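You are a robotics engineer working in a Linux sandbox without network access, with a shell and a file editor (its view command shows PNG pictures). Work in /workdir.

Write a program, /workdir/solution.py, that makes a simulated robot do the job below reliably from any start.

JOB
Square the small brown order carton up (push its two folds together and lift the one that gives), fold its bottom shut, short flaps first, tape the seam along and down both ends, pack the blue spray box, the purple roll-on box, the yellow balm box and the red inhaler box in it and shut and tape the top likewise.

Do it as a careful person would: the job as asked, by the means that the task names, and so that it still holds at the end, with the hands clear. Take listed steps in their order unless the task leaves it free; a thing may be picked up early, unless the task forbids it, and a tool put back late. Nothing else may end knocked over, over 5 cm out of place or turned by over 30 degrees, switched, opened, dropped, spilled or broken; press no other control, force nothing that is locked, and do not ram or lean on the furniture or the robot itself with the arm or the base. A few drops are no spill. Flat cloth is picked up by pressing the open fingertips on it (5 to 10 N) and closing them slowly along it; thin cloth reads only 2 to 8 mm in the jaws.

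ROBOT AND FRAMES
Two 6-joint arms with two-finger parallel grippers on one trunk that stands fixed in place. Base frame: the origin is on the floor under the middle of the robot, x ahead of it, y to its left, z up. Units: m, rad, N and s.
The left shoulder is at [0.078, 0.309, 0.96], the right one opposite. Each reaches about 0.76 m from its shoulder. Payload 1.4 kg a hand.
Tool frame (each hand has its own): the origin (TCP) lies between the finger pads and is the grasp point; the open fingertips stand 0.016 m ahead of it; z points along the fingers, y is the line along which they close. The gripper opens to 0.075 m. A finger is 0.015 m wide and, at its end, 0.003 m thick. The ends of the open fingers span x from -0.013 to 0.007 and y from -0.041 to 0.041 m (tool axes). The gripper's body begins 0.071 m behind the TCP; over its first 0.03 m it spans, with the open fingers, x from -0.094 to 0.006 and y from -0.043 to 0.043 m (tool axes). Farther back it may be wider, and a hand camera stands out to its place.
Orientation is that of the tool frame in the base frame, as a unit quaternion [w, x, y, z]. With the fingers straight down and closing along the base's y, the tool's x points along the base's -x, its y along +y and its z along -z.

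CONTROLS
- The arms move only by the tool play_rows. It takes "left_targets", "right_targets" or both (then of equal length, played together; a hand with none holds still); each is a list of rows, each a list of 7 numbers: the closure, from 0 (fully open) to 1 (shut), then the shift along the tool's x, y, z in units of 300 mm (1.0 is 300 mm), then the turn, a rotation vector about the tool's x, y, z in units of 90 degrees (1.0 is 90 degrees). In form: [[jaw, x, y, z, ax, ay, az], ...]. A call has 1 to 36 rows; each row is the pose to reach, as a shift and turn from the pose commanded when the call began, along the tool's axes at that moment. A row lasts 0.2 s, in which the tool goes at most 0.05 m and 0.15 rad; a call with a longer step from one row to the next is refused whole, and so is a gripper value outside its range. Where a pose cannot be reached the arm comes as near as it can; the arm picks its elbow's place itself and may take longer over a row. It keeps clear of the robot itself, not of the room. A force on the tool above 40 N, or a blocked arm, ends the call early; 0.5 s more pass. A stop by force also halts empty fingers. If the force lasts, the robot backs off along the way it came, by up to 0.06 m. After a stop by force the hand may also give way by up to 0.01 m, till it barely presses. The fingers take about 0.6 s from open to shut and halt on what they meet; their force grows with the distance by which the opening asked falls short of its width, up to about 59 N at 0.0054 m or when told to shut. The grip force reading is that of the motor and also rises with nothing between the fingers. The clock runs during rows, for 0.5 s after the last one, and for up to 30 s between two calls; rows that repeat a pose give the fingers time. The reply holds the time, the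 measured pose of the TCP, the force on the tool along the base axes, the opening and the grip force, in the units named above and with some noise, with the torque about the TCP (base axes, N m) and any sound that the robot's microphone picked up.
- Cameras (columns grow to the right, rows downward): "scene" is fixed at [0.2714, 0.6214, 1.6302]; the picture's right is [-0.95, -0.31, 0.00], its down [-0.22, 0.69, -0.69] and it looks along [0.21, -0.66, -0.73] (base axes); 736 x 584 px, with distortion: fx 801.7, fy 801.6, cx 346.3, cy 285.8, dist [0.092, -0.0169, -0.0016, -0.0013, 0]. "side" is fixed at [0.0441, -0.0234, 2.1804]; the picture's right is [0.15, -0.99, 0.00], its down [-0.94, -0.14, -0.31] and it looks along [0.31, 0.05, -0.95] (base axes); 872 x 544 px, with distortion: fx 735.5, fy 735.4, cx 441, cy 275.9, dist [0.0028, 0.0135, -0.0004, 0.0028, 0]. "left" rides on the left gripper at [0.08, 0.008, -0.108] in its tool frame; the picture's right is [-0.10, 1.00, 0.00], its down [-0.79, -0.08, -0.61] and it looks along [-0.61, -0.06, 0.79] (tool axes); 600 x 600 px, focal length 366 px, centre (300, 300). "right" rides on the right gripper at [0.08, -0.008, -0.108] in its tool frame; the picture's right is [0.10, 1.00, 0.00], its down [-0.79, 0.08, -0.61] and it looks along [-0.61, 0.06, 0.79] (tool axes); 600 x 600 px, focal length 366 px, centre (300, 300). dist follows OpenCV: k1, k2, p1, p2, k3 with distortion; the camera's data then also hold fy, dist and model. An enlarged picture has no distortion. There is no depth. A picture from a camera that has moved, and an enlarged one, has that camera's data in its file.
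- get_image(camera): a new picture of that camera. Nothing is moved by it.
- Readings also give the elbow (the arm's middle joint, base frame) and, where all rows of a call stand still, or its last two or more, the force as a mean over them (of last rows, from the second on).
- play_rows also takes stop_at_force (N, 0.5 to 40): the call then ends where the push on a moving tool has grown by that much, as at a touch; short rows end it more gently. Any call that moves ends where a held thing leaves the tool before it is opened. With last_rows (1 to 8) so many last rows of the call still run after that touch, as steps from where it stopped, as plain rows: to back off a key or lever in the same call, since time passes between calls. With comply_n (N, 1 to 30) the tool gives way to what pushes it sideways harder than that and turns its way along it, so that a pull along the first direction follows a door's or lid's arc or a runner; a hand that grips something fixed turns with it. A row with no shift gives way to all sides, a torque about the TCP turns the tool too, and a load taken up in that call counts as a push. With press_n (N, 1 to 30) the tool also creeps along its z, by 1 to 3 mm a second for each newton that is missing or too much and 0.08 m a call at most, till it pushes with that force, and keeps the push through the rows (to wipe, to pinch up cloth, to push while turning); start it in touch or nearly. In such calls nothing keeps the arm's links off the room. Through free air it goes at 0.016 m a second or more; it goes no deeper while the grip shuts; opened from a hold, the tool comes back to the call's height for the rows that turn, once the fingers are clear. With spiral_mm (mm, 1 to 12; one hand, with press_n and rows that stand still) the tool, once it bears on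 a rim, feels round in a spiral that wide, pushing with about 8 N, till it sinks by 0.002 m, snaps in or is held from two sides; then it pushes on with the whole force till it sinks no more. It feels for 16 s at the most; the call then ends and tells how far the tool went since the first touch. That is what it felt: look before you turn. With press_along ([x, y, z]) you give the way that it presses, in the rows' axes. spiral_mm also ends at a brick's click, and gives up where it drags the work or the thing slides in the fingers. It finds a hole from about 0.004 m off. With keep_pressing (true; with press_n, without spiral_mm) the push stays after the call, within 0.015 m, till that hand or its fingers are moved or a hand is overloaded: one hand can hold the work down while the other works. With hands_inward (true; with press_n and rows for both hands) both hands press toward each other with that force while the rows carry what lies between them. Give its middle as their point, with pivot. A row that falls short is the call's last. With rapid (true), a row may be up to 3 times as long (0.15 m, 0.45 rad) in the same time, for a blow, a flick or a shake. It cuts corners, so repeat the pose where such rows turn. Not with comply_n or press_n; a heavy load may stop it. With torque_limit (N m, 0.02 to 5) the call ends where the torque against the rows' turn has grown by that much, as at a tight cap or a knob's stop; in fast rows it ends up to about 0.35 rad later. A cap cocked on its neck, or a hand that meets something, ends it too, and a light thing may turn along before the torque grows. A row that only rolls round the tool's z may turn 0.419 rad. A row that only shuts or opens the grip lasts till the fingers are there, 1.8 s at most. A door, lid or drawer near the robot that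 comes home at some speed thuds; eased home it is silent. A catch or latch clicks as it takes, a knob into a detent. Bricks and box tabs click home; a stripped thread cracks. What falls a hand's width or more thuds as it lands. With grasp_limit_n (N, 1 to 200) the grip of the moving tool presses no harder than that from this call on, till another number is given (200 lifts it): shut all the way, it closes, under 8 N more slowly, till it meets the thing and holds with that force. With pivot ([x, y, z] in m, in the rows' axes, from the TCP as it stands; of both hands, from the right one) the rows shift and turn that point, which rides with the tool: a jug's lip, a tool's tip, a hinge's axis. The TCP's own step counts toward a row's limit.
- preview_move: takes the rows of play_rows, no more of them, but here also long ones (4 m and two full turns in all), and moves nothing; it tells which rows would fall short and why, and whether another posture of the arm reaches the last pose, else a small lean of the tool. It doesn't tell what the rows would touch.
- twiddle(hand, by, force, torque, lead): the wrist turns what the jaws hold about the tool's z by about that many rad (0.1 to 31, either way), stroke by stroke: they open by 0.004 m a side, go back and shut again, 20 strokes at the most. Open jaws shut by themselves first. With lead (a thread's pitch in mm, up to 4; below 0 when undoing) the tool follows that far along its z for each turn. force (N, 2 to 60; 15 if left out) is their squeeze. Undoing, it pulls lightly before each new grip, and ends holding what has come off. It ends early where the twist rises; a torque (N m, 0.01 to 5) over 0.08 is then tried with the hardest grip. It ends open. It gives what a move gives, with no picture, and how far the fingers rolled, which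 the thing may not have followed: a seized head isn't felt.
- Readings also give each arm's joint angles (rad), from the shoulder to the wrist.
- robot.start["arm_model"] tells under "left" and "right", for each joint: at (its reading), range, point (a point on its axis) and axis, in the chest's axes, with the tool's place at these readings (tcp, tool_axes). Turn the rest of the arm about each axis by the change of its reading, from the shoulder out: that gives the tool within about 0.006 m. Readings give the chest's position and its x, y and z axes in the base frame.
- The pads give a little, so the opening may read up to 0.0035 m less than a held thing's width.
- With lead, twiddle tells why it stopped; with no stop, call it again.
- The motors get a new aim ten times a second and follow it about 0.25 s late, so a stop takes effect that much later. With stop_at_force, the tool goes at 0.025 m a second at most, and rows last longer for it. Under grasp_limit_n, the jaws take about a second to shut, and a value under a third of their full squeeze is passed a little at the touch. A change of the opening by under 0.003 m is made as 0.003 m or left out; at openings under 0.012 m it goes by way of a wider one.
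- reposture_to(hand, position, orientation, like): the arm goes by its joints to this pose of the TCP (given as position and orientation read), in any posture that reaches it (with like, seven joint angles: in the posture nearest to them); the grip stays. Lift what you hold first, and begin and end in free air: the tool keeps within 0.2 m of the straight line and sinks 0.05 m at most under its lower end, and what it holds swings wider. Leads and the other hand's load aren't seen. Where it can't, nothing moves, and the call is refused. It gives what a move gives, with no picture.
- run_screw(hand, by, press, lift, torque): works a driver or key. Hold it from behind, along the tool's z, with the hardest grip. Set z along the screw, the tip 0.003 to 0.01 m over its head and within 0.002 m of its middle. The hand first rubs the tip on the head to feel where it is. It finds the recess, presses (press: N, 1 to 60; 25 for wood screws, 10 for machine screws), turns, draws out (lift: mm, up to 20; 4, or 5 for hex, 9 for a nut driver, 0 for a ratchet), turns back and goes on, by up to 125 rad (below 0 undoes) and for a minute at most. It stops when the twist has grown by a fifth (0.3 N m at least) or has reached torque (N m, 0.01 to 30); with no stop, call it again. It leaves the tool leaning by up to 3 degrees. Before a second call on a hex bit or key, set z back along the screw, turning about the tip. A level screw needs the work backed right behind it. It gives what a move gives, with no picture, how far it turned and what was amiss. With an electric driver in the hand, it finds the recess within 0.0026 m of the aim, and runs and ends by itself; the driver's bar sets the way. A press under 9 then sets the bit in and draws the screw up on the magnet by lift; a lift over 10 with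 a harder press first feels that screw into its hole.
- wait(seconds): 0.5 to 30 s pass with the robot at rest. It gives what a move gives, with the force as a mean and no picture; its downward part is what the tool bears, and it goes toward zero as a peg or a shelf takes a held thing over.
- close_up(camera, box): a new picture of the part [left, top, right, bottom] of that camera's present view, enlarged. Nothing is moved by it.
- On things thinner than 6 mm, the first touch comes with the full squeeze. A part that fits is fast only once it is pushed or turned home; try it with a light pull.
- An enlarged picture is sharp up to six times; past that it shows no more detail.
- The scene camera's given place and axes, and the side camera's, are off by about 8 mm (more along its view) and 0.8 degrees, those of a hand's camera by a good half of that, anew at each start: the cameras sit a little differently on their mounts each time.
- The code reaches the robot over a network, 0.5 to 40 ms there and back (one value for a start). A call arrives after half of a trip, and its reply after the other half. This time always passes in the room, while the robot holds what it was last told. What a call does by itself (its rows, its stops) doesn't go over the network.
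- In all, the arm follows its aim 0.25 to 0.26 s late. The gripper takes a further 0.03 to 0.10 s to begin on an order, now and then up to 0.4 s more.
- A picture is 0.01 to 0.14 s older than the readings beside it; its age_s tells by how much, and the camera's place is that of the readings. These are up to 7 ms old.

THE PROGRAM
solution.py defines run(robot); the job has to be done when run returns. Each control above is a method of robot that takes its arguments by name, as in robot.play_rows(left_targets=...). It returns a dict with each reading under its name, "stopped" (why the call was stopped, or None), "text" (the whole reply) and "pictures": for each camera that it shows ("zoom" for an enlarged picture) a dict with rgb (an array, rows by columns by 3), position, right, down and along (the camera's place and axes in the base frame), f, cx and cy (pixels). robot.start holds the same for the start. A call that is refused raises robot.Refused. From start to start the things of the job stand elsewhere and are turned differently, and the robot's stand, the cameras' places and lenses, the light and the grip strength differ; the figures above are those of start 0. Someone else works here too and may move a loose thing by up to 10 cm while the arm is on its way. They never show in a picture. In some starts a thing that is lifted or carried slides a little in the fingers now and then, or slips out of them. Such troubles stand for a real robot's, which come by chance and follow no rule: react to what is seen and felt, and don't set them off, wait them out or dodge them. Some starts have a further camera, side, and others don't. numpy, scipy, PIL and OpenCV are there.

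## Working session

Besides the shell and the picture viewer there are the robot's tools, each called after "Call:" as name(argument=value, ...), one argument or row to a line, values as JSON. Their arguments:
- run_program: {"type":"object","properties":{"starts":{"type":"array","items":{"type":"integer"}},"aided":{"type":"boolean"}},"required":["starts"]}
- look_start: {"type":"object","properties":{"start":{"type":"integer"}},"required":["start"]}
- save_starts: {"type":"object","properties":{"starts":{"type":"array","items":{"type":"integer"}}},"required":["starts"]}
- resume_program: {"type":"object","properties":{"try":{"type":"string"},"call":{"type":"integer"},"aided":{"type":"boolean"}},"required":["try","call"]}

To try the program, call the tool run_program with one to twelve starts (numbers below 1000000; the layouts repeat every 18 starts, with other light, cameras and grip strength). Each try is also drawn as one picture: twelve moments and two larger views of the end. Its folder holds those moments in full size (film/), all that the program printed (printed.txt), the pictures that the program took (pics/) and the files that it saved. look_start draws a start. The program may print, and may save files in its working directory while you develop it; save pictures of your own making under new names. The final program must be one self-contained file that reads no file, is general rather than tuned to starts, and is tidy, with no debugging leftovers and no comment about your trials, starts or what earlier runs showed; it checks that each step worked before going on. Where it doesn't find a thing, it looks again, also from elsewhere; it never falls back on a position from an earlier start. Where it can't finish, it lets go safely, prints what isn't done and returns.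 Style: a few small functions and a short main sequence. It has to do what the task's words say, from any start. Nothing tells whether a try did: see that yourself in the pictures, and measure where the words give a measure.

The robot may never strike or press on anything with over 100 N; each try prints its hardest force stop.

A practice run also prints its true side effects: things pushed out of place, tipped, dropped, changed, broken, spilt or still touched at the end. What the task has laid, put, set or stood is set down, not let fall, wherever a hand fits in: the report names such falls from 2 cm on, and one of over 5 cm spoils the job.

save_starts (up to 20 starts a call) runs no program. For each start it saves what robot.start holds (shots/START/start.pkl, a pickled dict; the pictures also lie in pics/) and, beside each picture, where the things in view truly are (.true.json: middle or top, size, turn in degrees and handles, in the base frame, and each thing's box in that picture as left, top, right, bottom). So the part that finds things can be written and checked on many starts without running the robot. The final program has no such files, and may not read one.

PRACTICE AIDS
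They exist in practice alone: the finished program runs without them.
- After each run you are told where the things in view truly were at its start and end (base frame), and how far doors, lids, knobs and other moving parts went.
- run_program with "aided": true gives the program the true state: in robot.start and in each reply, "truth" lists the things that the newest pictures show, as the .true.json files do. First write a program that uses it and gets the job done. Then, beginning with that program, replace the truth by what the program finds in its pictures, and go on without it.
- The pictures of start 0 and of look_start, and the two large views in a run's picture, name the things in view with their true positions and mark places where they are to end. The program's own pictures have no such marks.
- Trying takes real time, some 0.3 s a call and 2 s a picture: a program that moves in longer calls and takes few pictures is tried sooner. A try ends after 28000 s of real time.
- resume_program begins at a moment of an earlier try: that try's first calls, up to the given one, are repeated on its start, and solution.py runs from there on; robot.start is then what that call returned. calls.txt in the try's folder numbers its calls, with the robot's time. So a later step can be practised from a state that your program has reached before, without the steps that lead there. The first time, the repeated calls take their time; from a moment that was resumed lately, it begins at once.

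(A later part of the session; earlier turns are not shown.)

```bash
cd /workdir && cat src/p7*.py
```

```text
# ---------------------------------------------------------------------------- the standing carton
# Its frame has x along the seam, toward the left hand, and y toward the right shoulder.

FAR, LEFT_END, NEAR, RIGHT_END = range(4)
TOP = (LONG_WALL + CARD) / 2
LEGS = LONG_WALL / 2 + FLAP
CREASE = 0.2    # the torque that bends a flap


def stand_height(bot):
    return TOP if bot.upright else LEGS


def standing_pose(bot, spot=None):
    return on_table(bot.places['carton'] if spot is None else spot, stand_height(bot))


def standing_carton(bot, x):
    """The shape for a spot, the angle between the walls and those of the upper flaps."""
    return carton_shape(standing_pose(bot, x[:3]), x[3], x[4:], [90 * bot.upright] * 4)


def put_standing_carton(bot, spot=None, flaps=None):
    bot.places['carton'], bot.lying = bot.places['carton'] if spot is None else spot, False
    bot.flaps = bot.flaps if flaps is None else np.array(flaps, float)
    bot.obstacles['carton'] = standing_carton(bot, np.r_[bot.places['carton'], bot.fold, bot.flaps])


def fit_carton(bot, spot, flaps, views, reach, loose):
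    spread = np.r_[reach, reach, 400 * reach, 4, [loose] * 4]
    return Fit(bot, lambda x: standing_carton(bot, x), np.r_[spot, bot.fold, flaps], spread, views, CARD_AND_TAPE,
               reach, others_than(bot, 'carton', *bot.packed))


def accept_carton(bot, fit):
    if fit.quality > 0.55 and fit.support > 80 and (fit.doubt[:3] < [0.002, 0.002, 1]).all():
        bot.fold = fit.x[3]
        put_standing_carton(bot, fit.x[:3], fit.x[4:])
        fit.teach()
        return True


def standing_fits(bot, views):
    """Fits of the standing carton, begun with the ways in which folded flaps spring back."""
    spot, size = bot.places['carton'], (LONG, WIDE, stand_height(bot) + TOP + 0.03)
    found = locate(views, CARD_AND_TAPE, size, Map(spot[:2], (0.25, 0.25)), np.arange(38, 218, 6))[1]
    for start in [found] + [spot] * (not bot.lying):
        for flaps in ((0, 0, 0, 0), (0, 45, 0, 45), (45, 87, 0, 87), (55, 87, 55, 87), (90, 90, 90, 90)):
            yield fit_carton(bot, start, flaps, views, 0.03, 15)


def find_carton(bot):
    """Looks for the carton afresh: it may have been moved, have sprung open or lie on its side."""
    for slopes in ((35, 60), (50, 85), (25, 50)):
        views = carton_views(bot, slopes)
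        fits = [(fit, accept_lying_carton) for fit in lying_fits(bot, views)] if not bot.packed else []
        fits += [(fit, accept_carton) for fit in standing_fits(bot, views)] if bot.fold > 70 else []
        fit, accept = max(fits, key=lambda found: found[0].support * found[0].quality)
        if accept(bot, fit):
            return
    raise Trouble('the carton is not clearly seen')


def track_carton(bot, *arms, loose=10):
    """Looks at the standing carton; loose tells how far its flaps may be from where they should."""
    views = [bot.look(arm) for arm in arms] + bot.look_fixed(at(standing_pose(bot), 0.03 * Z), 0.25)
    check(accept_carton(bot, fit_carton(bot, bot.places['carton'], bot.flaps, views, 0.015, loose)), 'the carton is not as it should be')


def approach(bot, stations):
    """Brings hands to poses in the carton's frame, with given openings, and looks at it from there."""
    for _ in range(3):
        start = bot.places['carton']
        for arm, (T, opening) in sorted(stations.items(), key=lambda station: -station[0].side):
            arm.travel(standing_pose(bot) @ T, opening)
        track_carton(bot, *stations)
        if near_spot(bot.places['carton'], start, 0.012, 5):
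            return standing_pose(bot)
    raise Trouble('the carton keeps moving')


def flap_frame(bot, k, angle):
    """At the middle of an upper flap's hinge: x along it, y toward its free edge, z outward."""
    return carton_shape(np.eye(4), bot.fold, [angle] * 4)[0][3 * k + 1] @ pose(-FLAP / 2 * Y)


def pinch(bot, k, x, r, pitch, angle=0):
    """A hand's hold on a long flap that is folded by angle."""
    unfolded = flap_frame(bot, k, 0)
    return flap_frame(bot, k, angle) @ inverse(unfolded) @ pose(unfolded[:3, 3] * [0, 1, 1] + [x, 0, r], facing(180, pitch))


def holds_card(arm):
    return 0.001 < arm.reading('opening') < 0.008


def work_spot(bot, aside=0):
    """The one place where both hands can do all their work on the carton, or one to the left of it."""
    return free_spot_near(bot, [0.415 - 0.4 * aside, aside - 0.17, 128], 0.1, 0.017, (LONG + 0.01, WIDE + 0.01), (0.27, 0.05))


def flap_hold(bot, K, carried, tilts):
    """The best way to pinch the far flap of the carton at K and to take it through the poses carried.

    The tool may begin tilted about the hinge's direction; the carton then follows that tilt first.
    """
    choices = list(itertools.product((0.01, 0.04, -0.02), (52, 65, 40, 30), tilts))
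    options = []
    for x, pitch, tilt in choices:
        hold = pinch(bot, FAR, x, FLAP - min(0.071 * way(pitch)[1] - 0.018, 0.038), pitch, bot.flaps[FAR])
        inside = turned(K @ hold, K[:3, 0], tilt, at(K @ hold, 0 * Z))
        tilted = turned(K, K[:3, 0], tilt, at(K, [0, WIDE / 2 + CARD, -stand_height(bot)]))
        options.append([backed(inside, 0.075), inside] + [T @ hold for T in [tilted] + carried] + [backed(carried[-1] @ hold, 0.075)])
    costs = [0.05 * abs(x - 0.01) + 5e-5 * abs(pitch - 52) + 2e-4 * tilt for x, pitch, tilt in choices]
    return bot.left.choose(options, costs, ignore=('carton',), opening=0.04)


def carry_by_flap(bot, path):
    left, (outside, inside, tilted, *carried, away) = bot.left, path
    left.travel(outside, 0.04, ignore=('carton',))
    left.settle()
    left.move(inside, step=0.01)
    left.move(tilted, step=0.012, opening=0)
    left.set_jaws(0, grasp_limit_n=40)
    check(holds_card(left), 'the flap was not gripped')
    left.move(*carried[:-1], step=0.012, angle=4)
    left.settle(rounds=1)
    left.move(carried[-1], step=0.003)
    held = holds_card(left)
    left.set_jaws(0.04)
    left.move(away, step=0.012)
    check(held, 'the carton slipped out of the fingers')


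def stand_up(bot):
    """Stands the lying carton on its far end: at first on its top flaps, later on its taped bottom."""
    if not bot.lying:
        return
    goal = pack_spot(bot) if bot.upright else work_spot(bot)

    def plan():
        start = bot.places['carton'] + [0, 0, 180]
        spots = np.linspace(start, np.r_[goal[:2], start[2] + wrap(goal[2] - start[2])], 3)
        rolled = [on_table(spot, stand_height(bot) * way(roll)[1] + (WIDE / 2 + CARD) * way(roll)[0] + lift) @ pose(0, turn(X, roll - 90))
                  for spot, roll, lift in zip(spots[[0, 0, 1, 2, 2, 2]], (0, 40, 70, 90, 90, 90), (0, 0.035, 0.03, 0.03, 0.012, 0))]
        return flap_hold(bot, rolled[0], rolled[1:], (4, 8, 12, 18, 26))

    start = bot.places['carton']
    hover(bot.left, plan()[0], 0.04, 0.03)
    track_lying_carton(bot, bot.left)
    check(near_spot(bot.places['carton'], start, 0.012, 5), 'the carton has moved')
    carry_by_flap(bot, plan())
    put_standing_carton(bot, goal)
    track_carton(bot, bot.left)


def drag_carton(bot, goal):
    for _ in range(3):
        if near_spot(bot.places['carton'], goal, 0.012, 4):
            return

        def plan():
            spots = stroke(bot.places['carton'], goal)[0]
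            return flap_hold(bot, standing_pose(bot), [standing_pose(bot, spots[1])] * 2, (0,))

        rest(bot.right)
        approach(bot, {bot.left: (inverse(standing_pose(bot)) @ plan()[0], 0.04)})
        carry_by_flap(bot, plan())
        put_standing_carton(bot, goal)
        track_carton(bot, bot.left)
    check(near_spot(bot.places['carton'], goal, 0.02, 6), 'the carton does not follow the hand')


def true_up(bot):
    """Shears the standing carton by its long flaps till it is square, or the short flaps would jam."""
    left, right = bot.arms
    for overshoot in (2, 4, 7, 11, None):
        if bot.seams or abs(bot.fold - 90) < 2.5:
            return
        check(overshoot, 'the standing carton does not stay square')
        holds = {left: pinch(bot, FAR, 0.04, 0.06, 45, bot.flaps[FAR]), right: pinch(bot, NEAR, -0.05, 0.06, 62, bot.flaps[NEAR])}
        K = approach(bot, {arm: (backed(T, 0.055), 0.04) for arm, T in holds.items()})
        bot.move({arm: [K @ T] for arm, T in holds.items()}, step=0.01)
        bot.settle(left, right)
        bot.move({left: [], right: []}, opening=0)
        wanted = 90 + (overshoot if bot.fold < 90 else -1)
        right.move_by(K[:3, :3] @ (way(wanted) - way(bot.fold)) * WIDE, step=0.004)
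        bot.settle(left, right, ignore=(Z, K[:3, 1]), rounds=2)
        bot.move({left: [], right: []}, opening=0.04)
        bot.move({arm: [backed(arm.goal, 0.055)] for arm in bot.arms}, step=0.012)
        bot.fold = 90
        track_carton(bot, left, right)


# ---------------------------------------------------------------------------- folding the flaps

def against_flap(bot, k, angle, r, aside, R, tip=TIP):
    """The tool with tip on a flap's outer face, r from the hinge; the push that folds the flap; tip."""
    F = flap_frame(bot, k, angle)
    return tip_at(at(F, [0, r, CARD / 2]) + aside, R, tip), -CREASE / r * F[:3, 2], tip


def push_flaps(bot, K, steps, share=1, **how):
    """Takes hands to poses, with pushes, that are given in the carton's frame K."""
    bot.move({arm: [K @ T] for arm, (T, _, _) in steps.items()}, **how,
             pushes={arm: (share * K[:3, :3] @ force, tip) for arm, (_, force, tip) in steps.items()})


def fold_short_flaps(bot):
    """Folds both short flaps at once, lest the carton slide; the open right fingers then hold both down."""
    left, right = bot.arms

    def by_left(angle):
        r, pitch = (np.interp(angle, (0, 42, 97), values) for values in ((0.064, 0.054, 0.038), (10, 25, 25)))
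        return against_flap(bot, LEFT_END, angle, r, 0.012 * Y, facing(180, pitch))

    def by_right(angle):
        r, y, pitch = (np.interp(angle, (0, 42, 95), values) for values in ((0.066, 0.058, 0.0625), (0.025, 0.025, 0.038), (62, 70, 76)))
        return against_flap(bot, RIGHT_END, angle, r, y * Y, facing(-90, pitch), TIP - OPEN / 2 * Y)

    start = np.clip(min(bot.flaps[[LEFT_END, RIGHT_END]]), 0, 30)
    ready = {left: shifted(by_left(start)[0], 0.015 * X), right: shifted(by_right(start)[0], -0.015 * X)}
    K = approach(bot, {left: (shifted(ready[left], [0.03, 0, 0.03]), 0.05), right: (shifted(ready[right], 0.04 * Z), OPEN)})
    bot.move({arm: [K @ T] for arm, T in ready.items()}, step=0.012)
    bot.settle(left, right)
    push_flaps(bot, K, {left: by_left(start), right: by_right(start)}, 0, step=0.005)
    for angle in [angle for angle in (10, 25, 42) if angle > start]:
        push_flaps(bot, K, {left: by_left(angle), right: by_right(angle)}, step=0.005)
    for angle in (70, 97):
        push_flaps(bot, K, {left: by_left(angle)}, step=0.006)
    for angle in (60, 78, 95):
        push_flaps(bot, K, {right: by_right(angle)}, step=0.006)
    left.press(0 * Z, K @ shifted(by_left(97)[0], [0.03, 0, 0.035]), K @ shifted(by_left(97)[0], [0.09, 0, 0.06]), step=0.012)
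    right.press(-2 * CREASE / 0.0625 * Z)
    right.settle(rounds=2)
    bot.flaps[[LEFT_END, RIGHT_END]] = 95
    put_standing_carton(bot)


def end_pinch(bot, k, angle):
    return pinch(bot, k, 0.089, 0.057, 20, angle)


def roll_long_flap(bot, k, end):
    """The left fingers pinch a long flap at its end and roll it most of the way shut."""
    left = bot.left
    opening = np.interp(bot.flaps[k], (30, 60), (0.04, 0.024))
    K = approach(bot, {left: (backed(end_pinch(bot, k, bot.flaps[k]), 0.055), opening)})
    start = bot.flaps[k]
    left.move(K @ backed(end_pinch(bot, k, start), 0.04))
    left.settle()
    left.move(K @ end_pinch(bot, k, start), step=0.008)
    left.set_jaws(0, grasp_limit_n=40)
    check(holds_card(left), 'a long flap was not gripped')
    left.press(-3 * Z)
    left.move(*[K @ end_pinch(bot, k, angle) for angle in np.linspace(start, end, 6)[1:]], step=0.006, angle=3.5)
    bot.flaps[k] = end
    put_standing_carton(bot)
    return K


def slip_off(bot, K, k, angle):
    T = K @ end_pinch(bot, k, angle)
    bot.left.press(0 * Z, T, step=0.01)
    bot.left.set_jaws(0.016)
    bot.left.move(T, backed(shifted(T, 0.02 * K[:3, 0]), 0.03), step=0.01)


def press_far_flap(bot):
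    """The right fingers leave the short flaps, once the far one holds them, and press that flat.

    They come down steeply so as not to slip, and then lean away to make room for the left arm.
    """
    right, rolled = bot.right, bot.flaps[FAR] < 70

    def on_flap(angle, R=facing(-90, 76)):
        return against_flap(bot, FAR, angle, 0.044, -0.055 * X, R)

    K = roll_long_flap(bot, FAR, 73) if rolled else standing_pose(bot)
    above = right.raised(K @ on_flap(bot.flaps[FAR])[0], 0.035)
    if right.busy:
        right.press(0 * Z, right.raised(right.goal, 0.05), step=0.012)
        right.move(above, step=0.012, opening=0)
    else:
        right.travel(above, 0)
    right.settle()
    push_flaps(bot, K, {right: on_flap(bot.flaps[FAR])}, 1.2, step=0.005)
    if rolled:
        slip_off(bot, K, FAR, 73)
    push_flaps(bot, K, {right: on_flap(90)}, 3, step=0.005)
    right.move(K @ on_flap(90, facing(-64, 60, -18))[0], angle=4)
    bot.flaps[FAR] = 90
    put_standing_carton(bot)


def press_near_flap(bot):
    """One left finger folds the near flap flat, and the other one lands on the far flap."""
    left = bot.left

    def fork(angle):
        return against_flap(bot, NEAR, angle, 0.057, 0.066 * X, facing(195, np.interp(angle, (35, 90), (35, 52))), TIP - 0.02 * Y)

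    ready = shifted(fork(35)[0], [0, 0.015, 0.015])
    if bot.flaps[NEAR] < 33:
        K = roll_long_flap(bot, NEAR, 68)
        bot.wait(5)
        slip_off(bot, K, NEAR, 42)
        left.move(K @ shifted(ready, [0.05, 0, 0.03]), K @ ready, step=0.015, opening=0.04)
    else:
        K = approach(bot, {left: (ready, 0.04)})
    left.settle()
    for angle, share in ((50, 1), (70, 1.4), (90, 2.3)):
        push_flaps(bot, K, {left: fork(angle)}, share, step=0.006)
    left.press(-12 * Z)
    bot.right.press(0 * Z, shifted(bot.right.goal, 0.06 * Z), step=0.012)
    bot.flaps[NEAR] = 90
    put_standing_carton(bot)


def fold_flaps(bot):
    """Shuts the upper end, short flaps first; the left hand keeps holding it."""
    if bot.flaps[[LEFT_END, RIGHT_END]].min() < 75:
        drag_carton(bot, work_spot(bot))
        true_up(bot)
        fold_short_flaps(bot)
    press_far_flap(bot)
    press_near_flap(bot)
```

```bash
cd /workdir && cat src/p2*.py
```

```text
# ---------------------------------------------------------------------------- the arms

JOINT_LOW = np.array([-2.583, -1.536, 0.035, -1.536, 0.035, -2.059])
JOINT_HIGH = np.array([3.019, 2.059, 3.054, 1.536, 3.106, 2.059])
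STIFFNESS = np.array([80, 80, 80, 10, 10, 10])
FRICTION = np.array([0.006, 0.020, 0.017, 0.013, 0.013, 0.013])    # angle by which a joint trails
DROOP = np.array([0, 0.002, 0.004, 0, 0, 0])
BACKLASH = np.radians([0.09, 0.09, 0.03, 0.17, 0.22, 0.25])
JOINT_NOISE = np.radians([0.1, 0.12, 0.12, 0.2, 0.2, 0.2])
CAMERAS = ('left', 'right', 'scene', 'side')
# how far off may be each arm's joints, foot and camera mount, and then each fixed camera
ERROR_SPREAD = np.r_[np.tile([8, 14, 8, 35, 20, 45, 8, 3, 4, 12, 12, 1, 5, 5, 5, 7, 7, 7], 2),
                     np.tile([9, 9, 9, 14, 14, 14], 2)] / 1000
UPPER_ARM, FOREARM, WRIST = 0.264, np.array([0.245, 0, 0.06]), 0.0741
FLANGE_TO_TOOL = pose([0.1662, 0, -0.044], turn(Y, 90))
OPEN = 0.075
TIP = 0.016 * Z
TRUNK = blocks((pose([0.04, 0, 0.821]), (0.26, 0.88, 0.082)), (pose([-0.03, 0, 1.3]), (0.08, 0.08, 1)),
               (pose([0.06, 0.3, 0.92]), (0.11, 0.11, 0.11)),
               (pose([0.06, -0.3, 0.92]), (0.11, 0.11, 0.11)))
LINK_BALLS = (chain([0, 0, 0.12, 0.042], [0, 0, UPPER_ARM, 0.042], 4),
              chain([0.03, 0, 0.05, 0.04], [0.23, 0, 0.06, 0.034], 7),
              np.array([[0, 0, 0, 0.04], [0.05, 0, 0.03, 0.04], [0.074, 0, 0.07, 0.038]]),
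              chain([-0.015, 0, 0, 0.038], [0.015, 0, 0, 0.038], 2))


def hand_balls(opening):
    balls = [chain([-0.044, 0, -0.11, 0.035], [-0.044, 0, -0.14, 0.035], 2),
             chain([0, 0, -0.112, 0.015], [0.06, 0, -0.112, 0.013], 4), [[0.082, 0, -0.112, 0.02]]]
    for side in (-1, 1):
        near, far = side * (opening / 2 + 0.002), side * (opening / 2 + 0.012)
        balls += [chain([0, near, 0.012, 0.005], [-0.006, far, -0.055, 0.013], 6),
                  chain([-0.016, near, -0.003, 0.006], [-0.082, far, -0.06, 0.013], 5),
                  chain([-0.075, side * 0.028, -0.086, 0.021], [-0.012, side * 0.028, -0.086, 0.021], 3)]
    return np.concatenate(balls)


def gap_between_arms(*arms):
    """Given their balls; the robot keeps its links farther apart than its hands."""
    return gap_to_balls(*(balls + np.outer(np.arange(balls.shape[-2]) < 16, [0, 0, 0, 0.015]) for balls in arms))


def tip_at(point, R, offset=TIP):
    """The tool pose that puts the fingertips, or another point of the tool, at point."""
    return pose(point - R @ offset, R)


def backed(T, distance):
    return T @ pose(-distance * Z)


def meeting_point(inward):
    """The point of the shut fingertips that meets a surface, given the way into it in the tool's axes."""
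    return np.array([-0.001, 0, 0.016]) + [0.007, 0.003, 0] * np.clip(5 * inward, -1, 1)


def takes_hold(inward):
    """Whether the fingers' ends meet that surface; their edges and backs would slide on it."""
    roots = np.array([[x, y, -0.05] for x in (0.006, -0.094) for y in (-0.024, 0.024)]) - meeting_point(inward)
    return (roots @ inward).max() < -0.018 and 0.9 * inward[0] + 0.45 * abs(inward[1]) - inward[2] < -0.15


def hinge(axis, angle, offset):
    T = np.zeros(np.shape(angle) + (4, 4))
    i, j = (axis + 1) % 3, (axis + 2) % 3
    T[..., axis, axis] = T[..., 3, 3] = 1
    T[..., i, i] = T[..., j, j] = np.cos(angle)
    T[..., j, i], T[..., i, j] = np.sin(angle), -np.sin(angle)
    T[..., :3, 3] = offset
    return T


class Arm:
    """An arm's geometry, calibration and present orders. Joints and poses are the true ones."""

    def __init__(self, bot, name):
        self.bot, self.name = bot, name
        self.side = 1 if name == 'right' else -1
        self.shoulder = np.array([0.06, -0.3 * self.side, 0.96])
        self.opening, self.cargo, self.offsets = OPEN, np.zeros((0, 4)), np.zeros(6)
        self.weight, self.held = (np.zeros(3), TIP), None
        self.restart()
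        self.lens = inverse(self.command) @ View(bot.readings['pictures'][name]).stated
        self.calibrate(np.zeros(18))

    def calibrate(self, errors):
        """Errors of the six joints, of the arm's foot and of the camera's mount."""
        self.aim, self.offsets = self.aim + errors[:6] - self.offsets, errors[:6]
        self.foot, self.mount = self.fixtures(errors)

    def fixtures(self, errors):
        return nudged(pose(self.shoulder), errors[6:12]) @ pose(-self.shoulder), nudged(self.lens, errors[12:])

    @property
    def stated(self):
        w, x, y, z = self.reading('orientation')
        return pose(self.reading('position'), Rotation.from_quat([x, y, z, w]).as_matrix())

    def restart(self):
        """Takes the place where the arm is as the one it was told."""
        self.lead, self.trim, self.push = np.zeros(6), np.zeros(6), (np.zeros(3), TIP)
        self.command, self.aim = self.stated, self.joints

    def confirm(self):
        """Tells the robot outright to be where it is, since rows only say how to go on from the last one."""
        position, orientation, like = (self.reading(what).tolist() for what in ('position', 'orientation', 'joint angles'))
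        self.command = self.stated
        with contextlib.suppress(self.bot.robot.Refused):
            self.bot.readings = self.bot.robot.reposture_to(hand=self.name, position=position, orientation=orientation, like=like)

    def reading(self, what):
        return np.array(self.bot.readings[self.name + '_' + what])

    @property
    def encoders(self):
        return np.delete(self.reading('joint angles'), 2) - BACKLASH * self.lead / FRICTION

    @property
    def joints(self):
        return self.encoders + self.offsets

    @property
    def place(self):
        return self.tool(self.joints)

    @property
    def busy(self):
        return self.push[0].any() or self.weight[0].any()

    @property
    def goal(self):
        return self.tool(self.aim)

    def links(self, q):
        q = np.moveaxis(np.asarray(q), -1, 0)
        upper = hinge(2, self.side * q[0], self.shoulder) @ hinge(1, q[1], 0.02 * X)
        fore = upper @ hinge(1, q[2] - np.pi / 2, UPPER_ARM * Z)
        wrist = fore @ hinge(1, q[3], FOREARM)
        flange = wrist @ hinge(2, self.side * (np.pi / 2 - q[4]), WRIST * X)
        return upper, fore, wrist, flange, flange @ hinge(0, self.side * q[5], 0) @ FLANGE_TO_TOOL

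    def tool(self, q):
        return self.foot @ self.links(q)[-1]

    def solve(self, T):
        """The joints for one pose or many, and how far they are from their limits."""
        F = inverse(self.foot) @ np.asarray(T) @ inverse(FLANGE_TO_TOOL)
        x, y, z = np.moveaxis(F[..., :3, 3] - self.shoulder, -1, 0)
        azimuth = np.arctan2(y, x)
        M = hinge(2, -azimuth, 0) @ F
        pitch, roll = np.arctan2(-M[..., 2, 0], M[..., 0, 0]), np.arctan2(-M[..., 1, 2], M[..., 1, 1])
        out, up = np.hypot(x, y) - 0.02 - WRIST * np.cos(pitch), z + WRIST * np.sin(pitch)
        a, b, span = UPPER_ARM, np.linalg.norm(FOREARM), np.hypot(out, up)
        bend = np.arccos(np.clip((span ** 2 - a * a - b * b) / (2 * a * b), -1, 1))
        lift = np.arctan2(out, up) - np.arctan2(b * np.sin(bend), a + b * np.cos(bend))
        elbow = bend + np.arctan2(FOREARM[2], FOREARM[0])
        q = np.stack([self.side * azimuth, lift, elbow, wrap(pitch - lift - elbow + np.pi / 2, 2 * np.pi),
                      np.pi / 2 - self.side * np.arcsin(np.clip(M[..., 1, 0], -1, 1)), self.side * roll], -1)
        room = np.minimum(q - self.offsets - JOINT_LOW, JOINT_HIGH - q + self.offsets).min(-1)
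        return q, np.minimum(room, (a + b - span - 0.003) * 10)

    def jacobian(self, q):
        T = self.tool(q + np.r_[np.zeros((1, 6)), 1e-5 * np.eye(6)])
        spin = T[1:, :3, :3] @ T[0, :3, :3].T
        return np.c_[T[1:, :3, 3] - T[0, :3, 3], spin[:, [2, 0, 1], [1, 2, 0]]].T / 1e-5

    def balls(self, q, opening=None):
        hand = np.r_[hand_balls(self.opening if opening is None else opening), self.cargo]
        parts = [np.concatenate([local[:, :3] @ F[..., :3, :3].swapaxes(-1, -2) + F[..., None, :3, 3],
                                 np.broadcast_to(local[:, 3:], F.shape[:-2] + (len(local), 1))], -1)
                 for local, F in zip(LINK_BALLS + (hand,), self.foot @ np.array(self.links(q)))]
        return np.concatenate(parts, -2)

    def clearance(self, q, ignore=(), opening=None, alone=False, touch=None):
        """The gap to the nearest thing not named in ignore; the fingers' ends may meet the shape touch."""
        balls = self.balls(q, opening)
        shapes = [shape for name, shape in self.bot.obstacles.items() if name not in ignore]
        gap = gap_to_shape(balls, joined(shapes + [TRUNK]))
        upper_arm = np.stack([balls[..., 0, :] + k * (balls[..., 1, :] - balls[..., 0, :]) for k in range(-2, 3)], -2)
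        gap = np.minimum(gap, gap_to_balls(balls[..., 16:, :], upper_arm) - 0.025)
        if touch is not None:
            gap = np.minimum(gap, gap_to_shape(balls[..., balls.reshape(-1, *balls.shape[-2:])[0, :, 3] > 0.009, :], touch))
        other = self.bot.left if self.side > 0 else self.bot.right
        return gap if alone else np.minimum(gap, gap_between_arms(balls, other.balls(other.joints)))

    def rate(self, options, alone=True, **how):
        """For each series of poses its least gap, or a tenth of its joints' room; 0.02 is plenty."""
        q, room = self.solve(options)
        scores = np.minimum(room.min(1) / 10, 0.02)
        good = np.flatnonzero(scores > 0)
        for part in np.array_split(good, len(good) // 100 + 1) if len(good) else ():
            scores[part] = np.minimum(scores[part], self.clearance(q[part], alone=alone, **how).min(1))
        return scores

    def choose(self, options, costs=0, **how):
        """The series of poses that has enough room and costs least."""
        options = np.array(options)
        scores = self.rate(options, **how)
        best = (np.minimum(scores, 0.012) - costs - (scores < 0)).argmax()
        check(scores[best] >= 0, 'the %s arm has no room for its work' % self.name)
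        return options[best]

    def raised(self, T, height):
        """T lifted, and leaned outward as far as the wrist needs it."""
        T = shifted(T, height * Z)
        axis = np.cross(T[:3, 3] - self.shoulder, Z)
        options = np.array([turned(T, axis, angle, T[:3, 3]) for angle in range(0, 45, 2)])
        return options[np.minimum(self.solve(options)[1], 0.06).argmax()]

    def order(self, q):
        """The pose to command for the joints q, with friction and loads allowed for."""
        self.lead = np.clip(self.lead + 4 * (q - self.aim), -FRICTION, FRICTION)
        self.aim, R, J = q, self.tool(q)[:3, :3], self.jacobian(q)
        wrench = sum(np.r_[force, np.cross(R @ point, force)] for force, point in (self.weight, self.push))
        strain = self.trim + J.T @ wrench / STIFFNESS
        # an order that lies too far beyond the hand for its force would count as a blocked arm
        strain /= max(1, (np.linalg.norm(J[:3] @ strain) - 0.0033 * np.linalg.norm(wrench[:3])) / 0.052)
        told = q - self.offsets + self.lead * (1 + BACKLASH / FRICTION) - DROOP + strain
        told[2] = max(told[2], 0.32)
        return self.links(np.clip(told, JOINT_LOW + 0.005, JOINT_HIGH - 0.005))[-1]

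    def correct(self, ignore=()):
        """Adds what the arm is short of its goal to its orders, except along the ways that it pushes."""
        J = self.jacobian(self.aim)
        miss = J @ (self.aim - self.joints)
        swing = np.cross(miss[3:], self.goal[:3, :3] @ self.push[1])
        for direction in ignore:
            miss[:3] -= ((miss[:3] + swing) @ direction) * direction
        short = np.linalg.solve(J, miss)
        short[np.abs(short) < 0.002] = 0
        back = short * self.lead < 0
        self.trim += np.where(back, 0.4, 0.8) * short
        self.trim *= min(1, 0.05 / max(np.linalg.norm(J[:3] @ self.trim), 1e-9))
        self.lead = np.where(back, np.sign(short) * FRICTION * 0.8, self.lead)
        return np.linalg.norm(miss[:3] + swing)

    def move(self, *poses, **how):
        self.bot.move({self: poses}, **how)

    def move_by(self, shift, **how):
        self.move(shifted(self.goal, shift), **how)

    def settle(self, **how):
        self.bot.settle(self, **how)

    def press(self, force, *poses, point=TIP, **how):
        """Builds up a push on point of the tool, while it goes through the poses."""
        self.bot.move({self: poses}, pushes={self: (force, point)}, **how)

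    def bear(self, grip, balls, middle, weight):
        """Takes on a load; grip is the tool's pose in the frame in which its balls and middle are given."""
        self.grip, self.cargo = grip, np.c_[at(inverse(grip), balls[:, :3]), balls[:, 3]]
        self.weight = (weight * Z, at(inverse(grip), middle))

    def set_jaws(self, opening, **how):
        self.opening = opening
        self.bot.send({self: [self.command]}, **how)

    def travel(self, T, opening=None, ignore=()):
        """Goes to T by a way round all known things."""
        goal, room = self.solve(T)
        check(room > -0.01, 'the %s arm cannot reach a pose' % self.name)
        self.opening = self.opening if opening is None else opening
        self.trim, self.push = np.zeros(6), (np.zeros(3), TIP)
        orders = []
        for q in route(lambda q: self.clearance(q, ignore), self.aim, goal):
            count = int(np.abs(q - self.aim).max() / 0.1) + 1
            orders += [self.order(step) for step in np.linspace(self.aim, q, count + 1)[1:]]
        self.bot.send({self: orders})


def route(clearance, start, goal, margin=0.025):
    """Waypoints in joint space from start to goal, by way of up to two random postures."""
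    ends = np.array([start, goal])
    tight = clearance(ends) - 0.003

    def free(a, b):
        q = np.linspace(a, b, int(np.abs(b - a).max() / 0.04) + 2)
        needed = (tight + 0.06 * np.abs(q[:, None] - ends).max(-1)).min(-1)
        return (clearance(q) > np.minimum(needed, margin)).all()

    def length(*path):
        return np.linalg.norm(np.diff([start, *path, goal], axis=0) * [2, 2, 2, 1, 1, 0.5], axis=1).sum()

    if free(start, goal):
        return [goal]
    random = np.random.default_rng(0)
    for spread in (0.15, 0.25, 0.35, 0.5, 0.5, 0.7):
        vias = start + random.uniform(-0.2, 1.2, (80, 1)).clip(0, 1) * (goal - start)
        vias = np.clip(vias + random.normal(0, spread, vias.shape), JOINT_LOW + 0.15, JOINT_HIGH - 0.15)
        vias = sorted(vias[(clearance(vias) > margin) & (vias[:, 2] > 0.5)], key=length)
        firsts, lasts = [], []
        for q in vias:
            ways = free(start, q), free(q, goal)
            if all(ways):
                return [q, goal]
            firsts += [q] * int(ways[0])
            lasts += [q] * int(ways[1])
        for a, b in sorted(itertools.product(firsts, lasts), key=lambda pair: length(*pair))[:60]:
            if free(a, b):
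                return [a, b, goal]
    raise Trouble('there is no free way for an arm')


class Bot:
    """Both arms, the cameras and what is known of the things around."""

    def __init__(self, robot):
        self.robot, self.readings = robot, robot.start
        self.arms = self.left, self.right = Arm(self, 'left'), Arm(self, 'right')
        self.obstacles, self.places = {}, {}
        self.errors, self.root = np.zeros(len(ERROR_SPREAD)), np.diag(ERROR_SPREAD)
        self.fixed = {name: View(picture, name) for name, picture in robot.start['pictures'].items()
                      if name in CAMERAS[2:]}
        self.tints, self.flat = {}, {}
        self.fold, self.flaps, self.lying, self.upright = 2, np.zeros(4), True, False
        self.seams, self.packed = 0, []

    def send(self, orders, **options):
        """Plays commanded poses, given as equally long lists by arm."""
        paths = {arm: [arm.command] for arm in orders}
        for poses in zip(*orders.values()):
            count = int(max(steps_between(paths[arm][-1], T, 0.048, 8.3) for arm, T in zip(orders, poses))) + 1
            for arm, T in zip(orders, poses):
                paths[arm] += line(paths[arm][-1], T, count)
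        for first in range(1, len(next(iter(paths.values()))), 36):
            rows = {}
            for arm, path in paths.items():
                local = inverse(arm.command) @ np.array(path[first:first + 36])
                rows[arm.name + '_targets'] = [
                    [1 - arm.opening / OPEN] + (T[:3, 3] / 0.3).tolist()
                    + (rotation_vector(T) / (np.pi / 2)).tolist() for T in local]
            reply = self.robot.play_rows(**rows, **options)
            for arm, path in paths.items():
                arm.command = path[first:first + 36][-1]
            self.take(reply, len(path) - 1)

    def take(self, reply, rows=1):
        """Notes a reply. A single row that fell short does no harm; any other early end is trouble."""
        self.readings = reply
        short = [arm for arm in self.arms if arm.name + ' hand out of reach' in reply['text']]
        if reply['stopped'] or (short and rows > 1):
            for arm in self.arms:
                arm.restart()
                arm.confirm()
            raise Trouble('a move ended early: %s' % (reply['stopped'] or 'out of reach'))
        for arm in short:
            arm.confirm()

    def wait(self, seconds):
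        self.take(self.robot.wait(seconds=seconds))

    def move(self, paths, step=0.025, angle=6, pushes=None, opening=None):
        """Moves hands together in straight lines through their poses; pushes grow on the way."""
        legs = max(1, *map(len, paths.values()))
        stops = {arm: ([arm.goal, *poses] + [(arm.goal, *poses)[-1]] * legs)[:legs + 1]
                 for arm, poses in paths.items()}
        counts = [int(max(steps_between(T[k], T[k + 1], step, angle) for T in stops.values())) + (3 if pushes else 1)
                  for k in range(legs)]
        plans = {arm: arm.solve(sum((line(T[k], T[k + 1], counts[k]) for k in range(legs)), []))
                 for arm, T in stops.items()}
        for arm, (_, room) in plans.items():
            check(room.min() > -0.04, 'the %s arm cannot follow a path' % arm.name)
        orders = {arm: [] for arm in plans}
        for arm, (joints, _) in plans.items():
            force, point = (pushes or {}).get(arm, arm.push)
            arm.opening = arm.opening if opening is None else opening
            for q, present in zip(joints, np.linspace(arm.push[0], force, len(joints) + 1)[1:]):
                arm.push = (present, point)
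                orders[arm].append(arm.order(q))
        self.send(orders)

    def settle(self, *arms, ignore=(), rounds=3, tolerance=0.0015):
        for _ in range(rounds):
            before = [(arm.lead, arm.trim.copy()) for arm in arms]
            if max([arm.correct(ignore) for arm in arms]) < tolerance:
                for arm, (lead, trim) in zip(arms, before):
                    arm.lead, arm.trim = lead, trim
                return
            self.send({arm: [arm.order(arm.aim)] for arm in arms})

    def eye(self, view, errors):
        """Where the camera of a view was, given the errors of arms and cameras."""
        k = CAMERAS.index(view.camera)
        if view.camera in self.fixed:
            whole = self.fixed[view.camera].stated
            return nudged(whole, errors[24 + 6 * k:][:6]) @ inverse(whole) @ view.stated
        arm, own = self.arms[k], errors[18 * k:][:18]
        foot, mount = arm.fixtures(own)
        return foot @ arm.links(view.encoders + own[:6])[-1] @ mount

    def learn(self, shift, covariance):
        """Improves the calibration; both are given in units of its present doubt."""
        self.errors = self.errors + self.root @ shift
        self.root = self.root @ np.linalg.cholesky(covariance)
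        for k, arm in enumerate(self.arms):
            arm.calibrate(self.errors[18 * k:][:18])
        for view in self.fixed.values():
            view.place = self.eye(view, self.errors)

    def view(self, picture, camera):
        view, k = View(picture, camera, self.tints.get(camera, 1)), CAMERAS.index(camera)
        view.encoders = self.arms[k].encoders if k < 2 else None
        view.place = self.eye(view, self.errors)
        view.rates = np.column_stack([difference(view.place, self.eye(view, self.errors + step)) / 1e-5
                                      for step in 1e-5 * np.eye(len(self.errors))])
        shake = view.rates[:, 18 * k:][:, :6] * JOINT_NOISE if k < 2 else np.zeros((6, 6))
        view.noise = np.linalg.cholesky(shake @ shake.T + 0.0004 ** 2 * np.eye(6))
        balls = np.concatenate([arm.balls(arm.joints)[:-len(arm.cargo) or None] for arm in self.arms])
        view.blockers = np.c_[at(inverse(view.place), balls[:, :3]), balls[:, 3]]
        return view

    def look(self, arm):
        return self.view(self.robot.get_image(camera=arm.name)['pictures'][arm.name], arm.name)

    def look_fixed(self, target=None, radius=0.2):
        """Views of the fixed cameras, enlarged around target if there is one."""
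        views = []
        for name, whole in self.fixed.items():
            if target is None:
                picture = self.robot.get_image(camera=name)['pictures'][name]
            else:
                size = np.array(whole.rgb.shape[1::-1])
                reach = radius * whole.focus[0] / np.linalg.norm(whole.place[:3, 3] - target)
                half = size / 2 * np.clip(2 * reach / size[1], 1 / 6, 0.99)
                middle = np.clip(whole.project(target), half, size - half)
                box = np.r_[middle - half, middle + half].astype(int).tolist()
                picture = self.robot.close_up(camera=name, box=box)['pictures']['zoom']
            views.append(self.view(picture, name))
        return views
```

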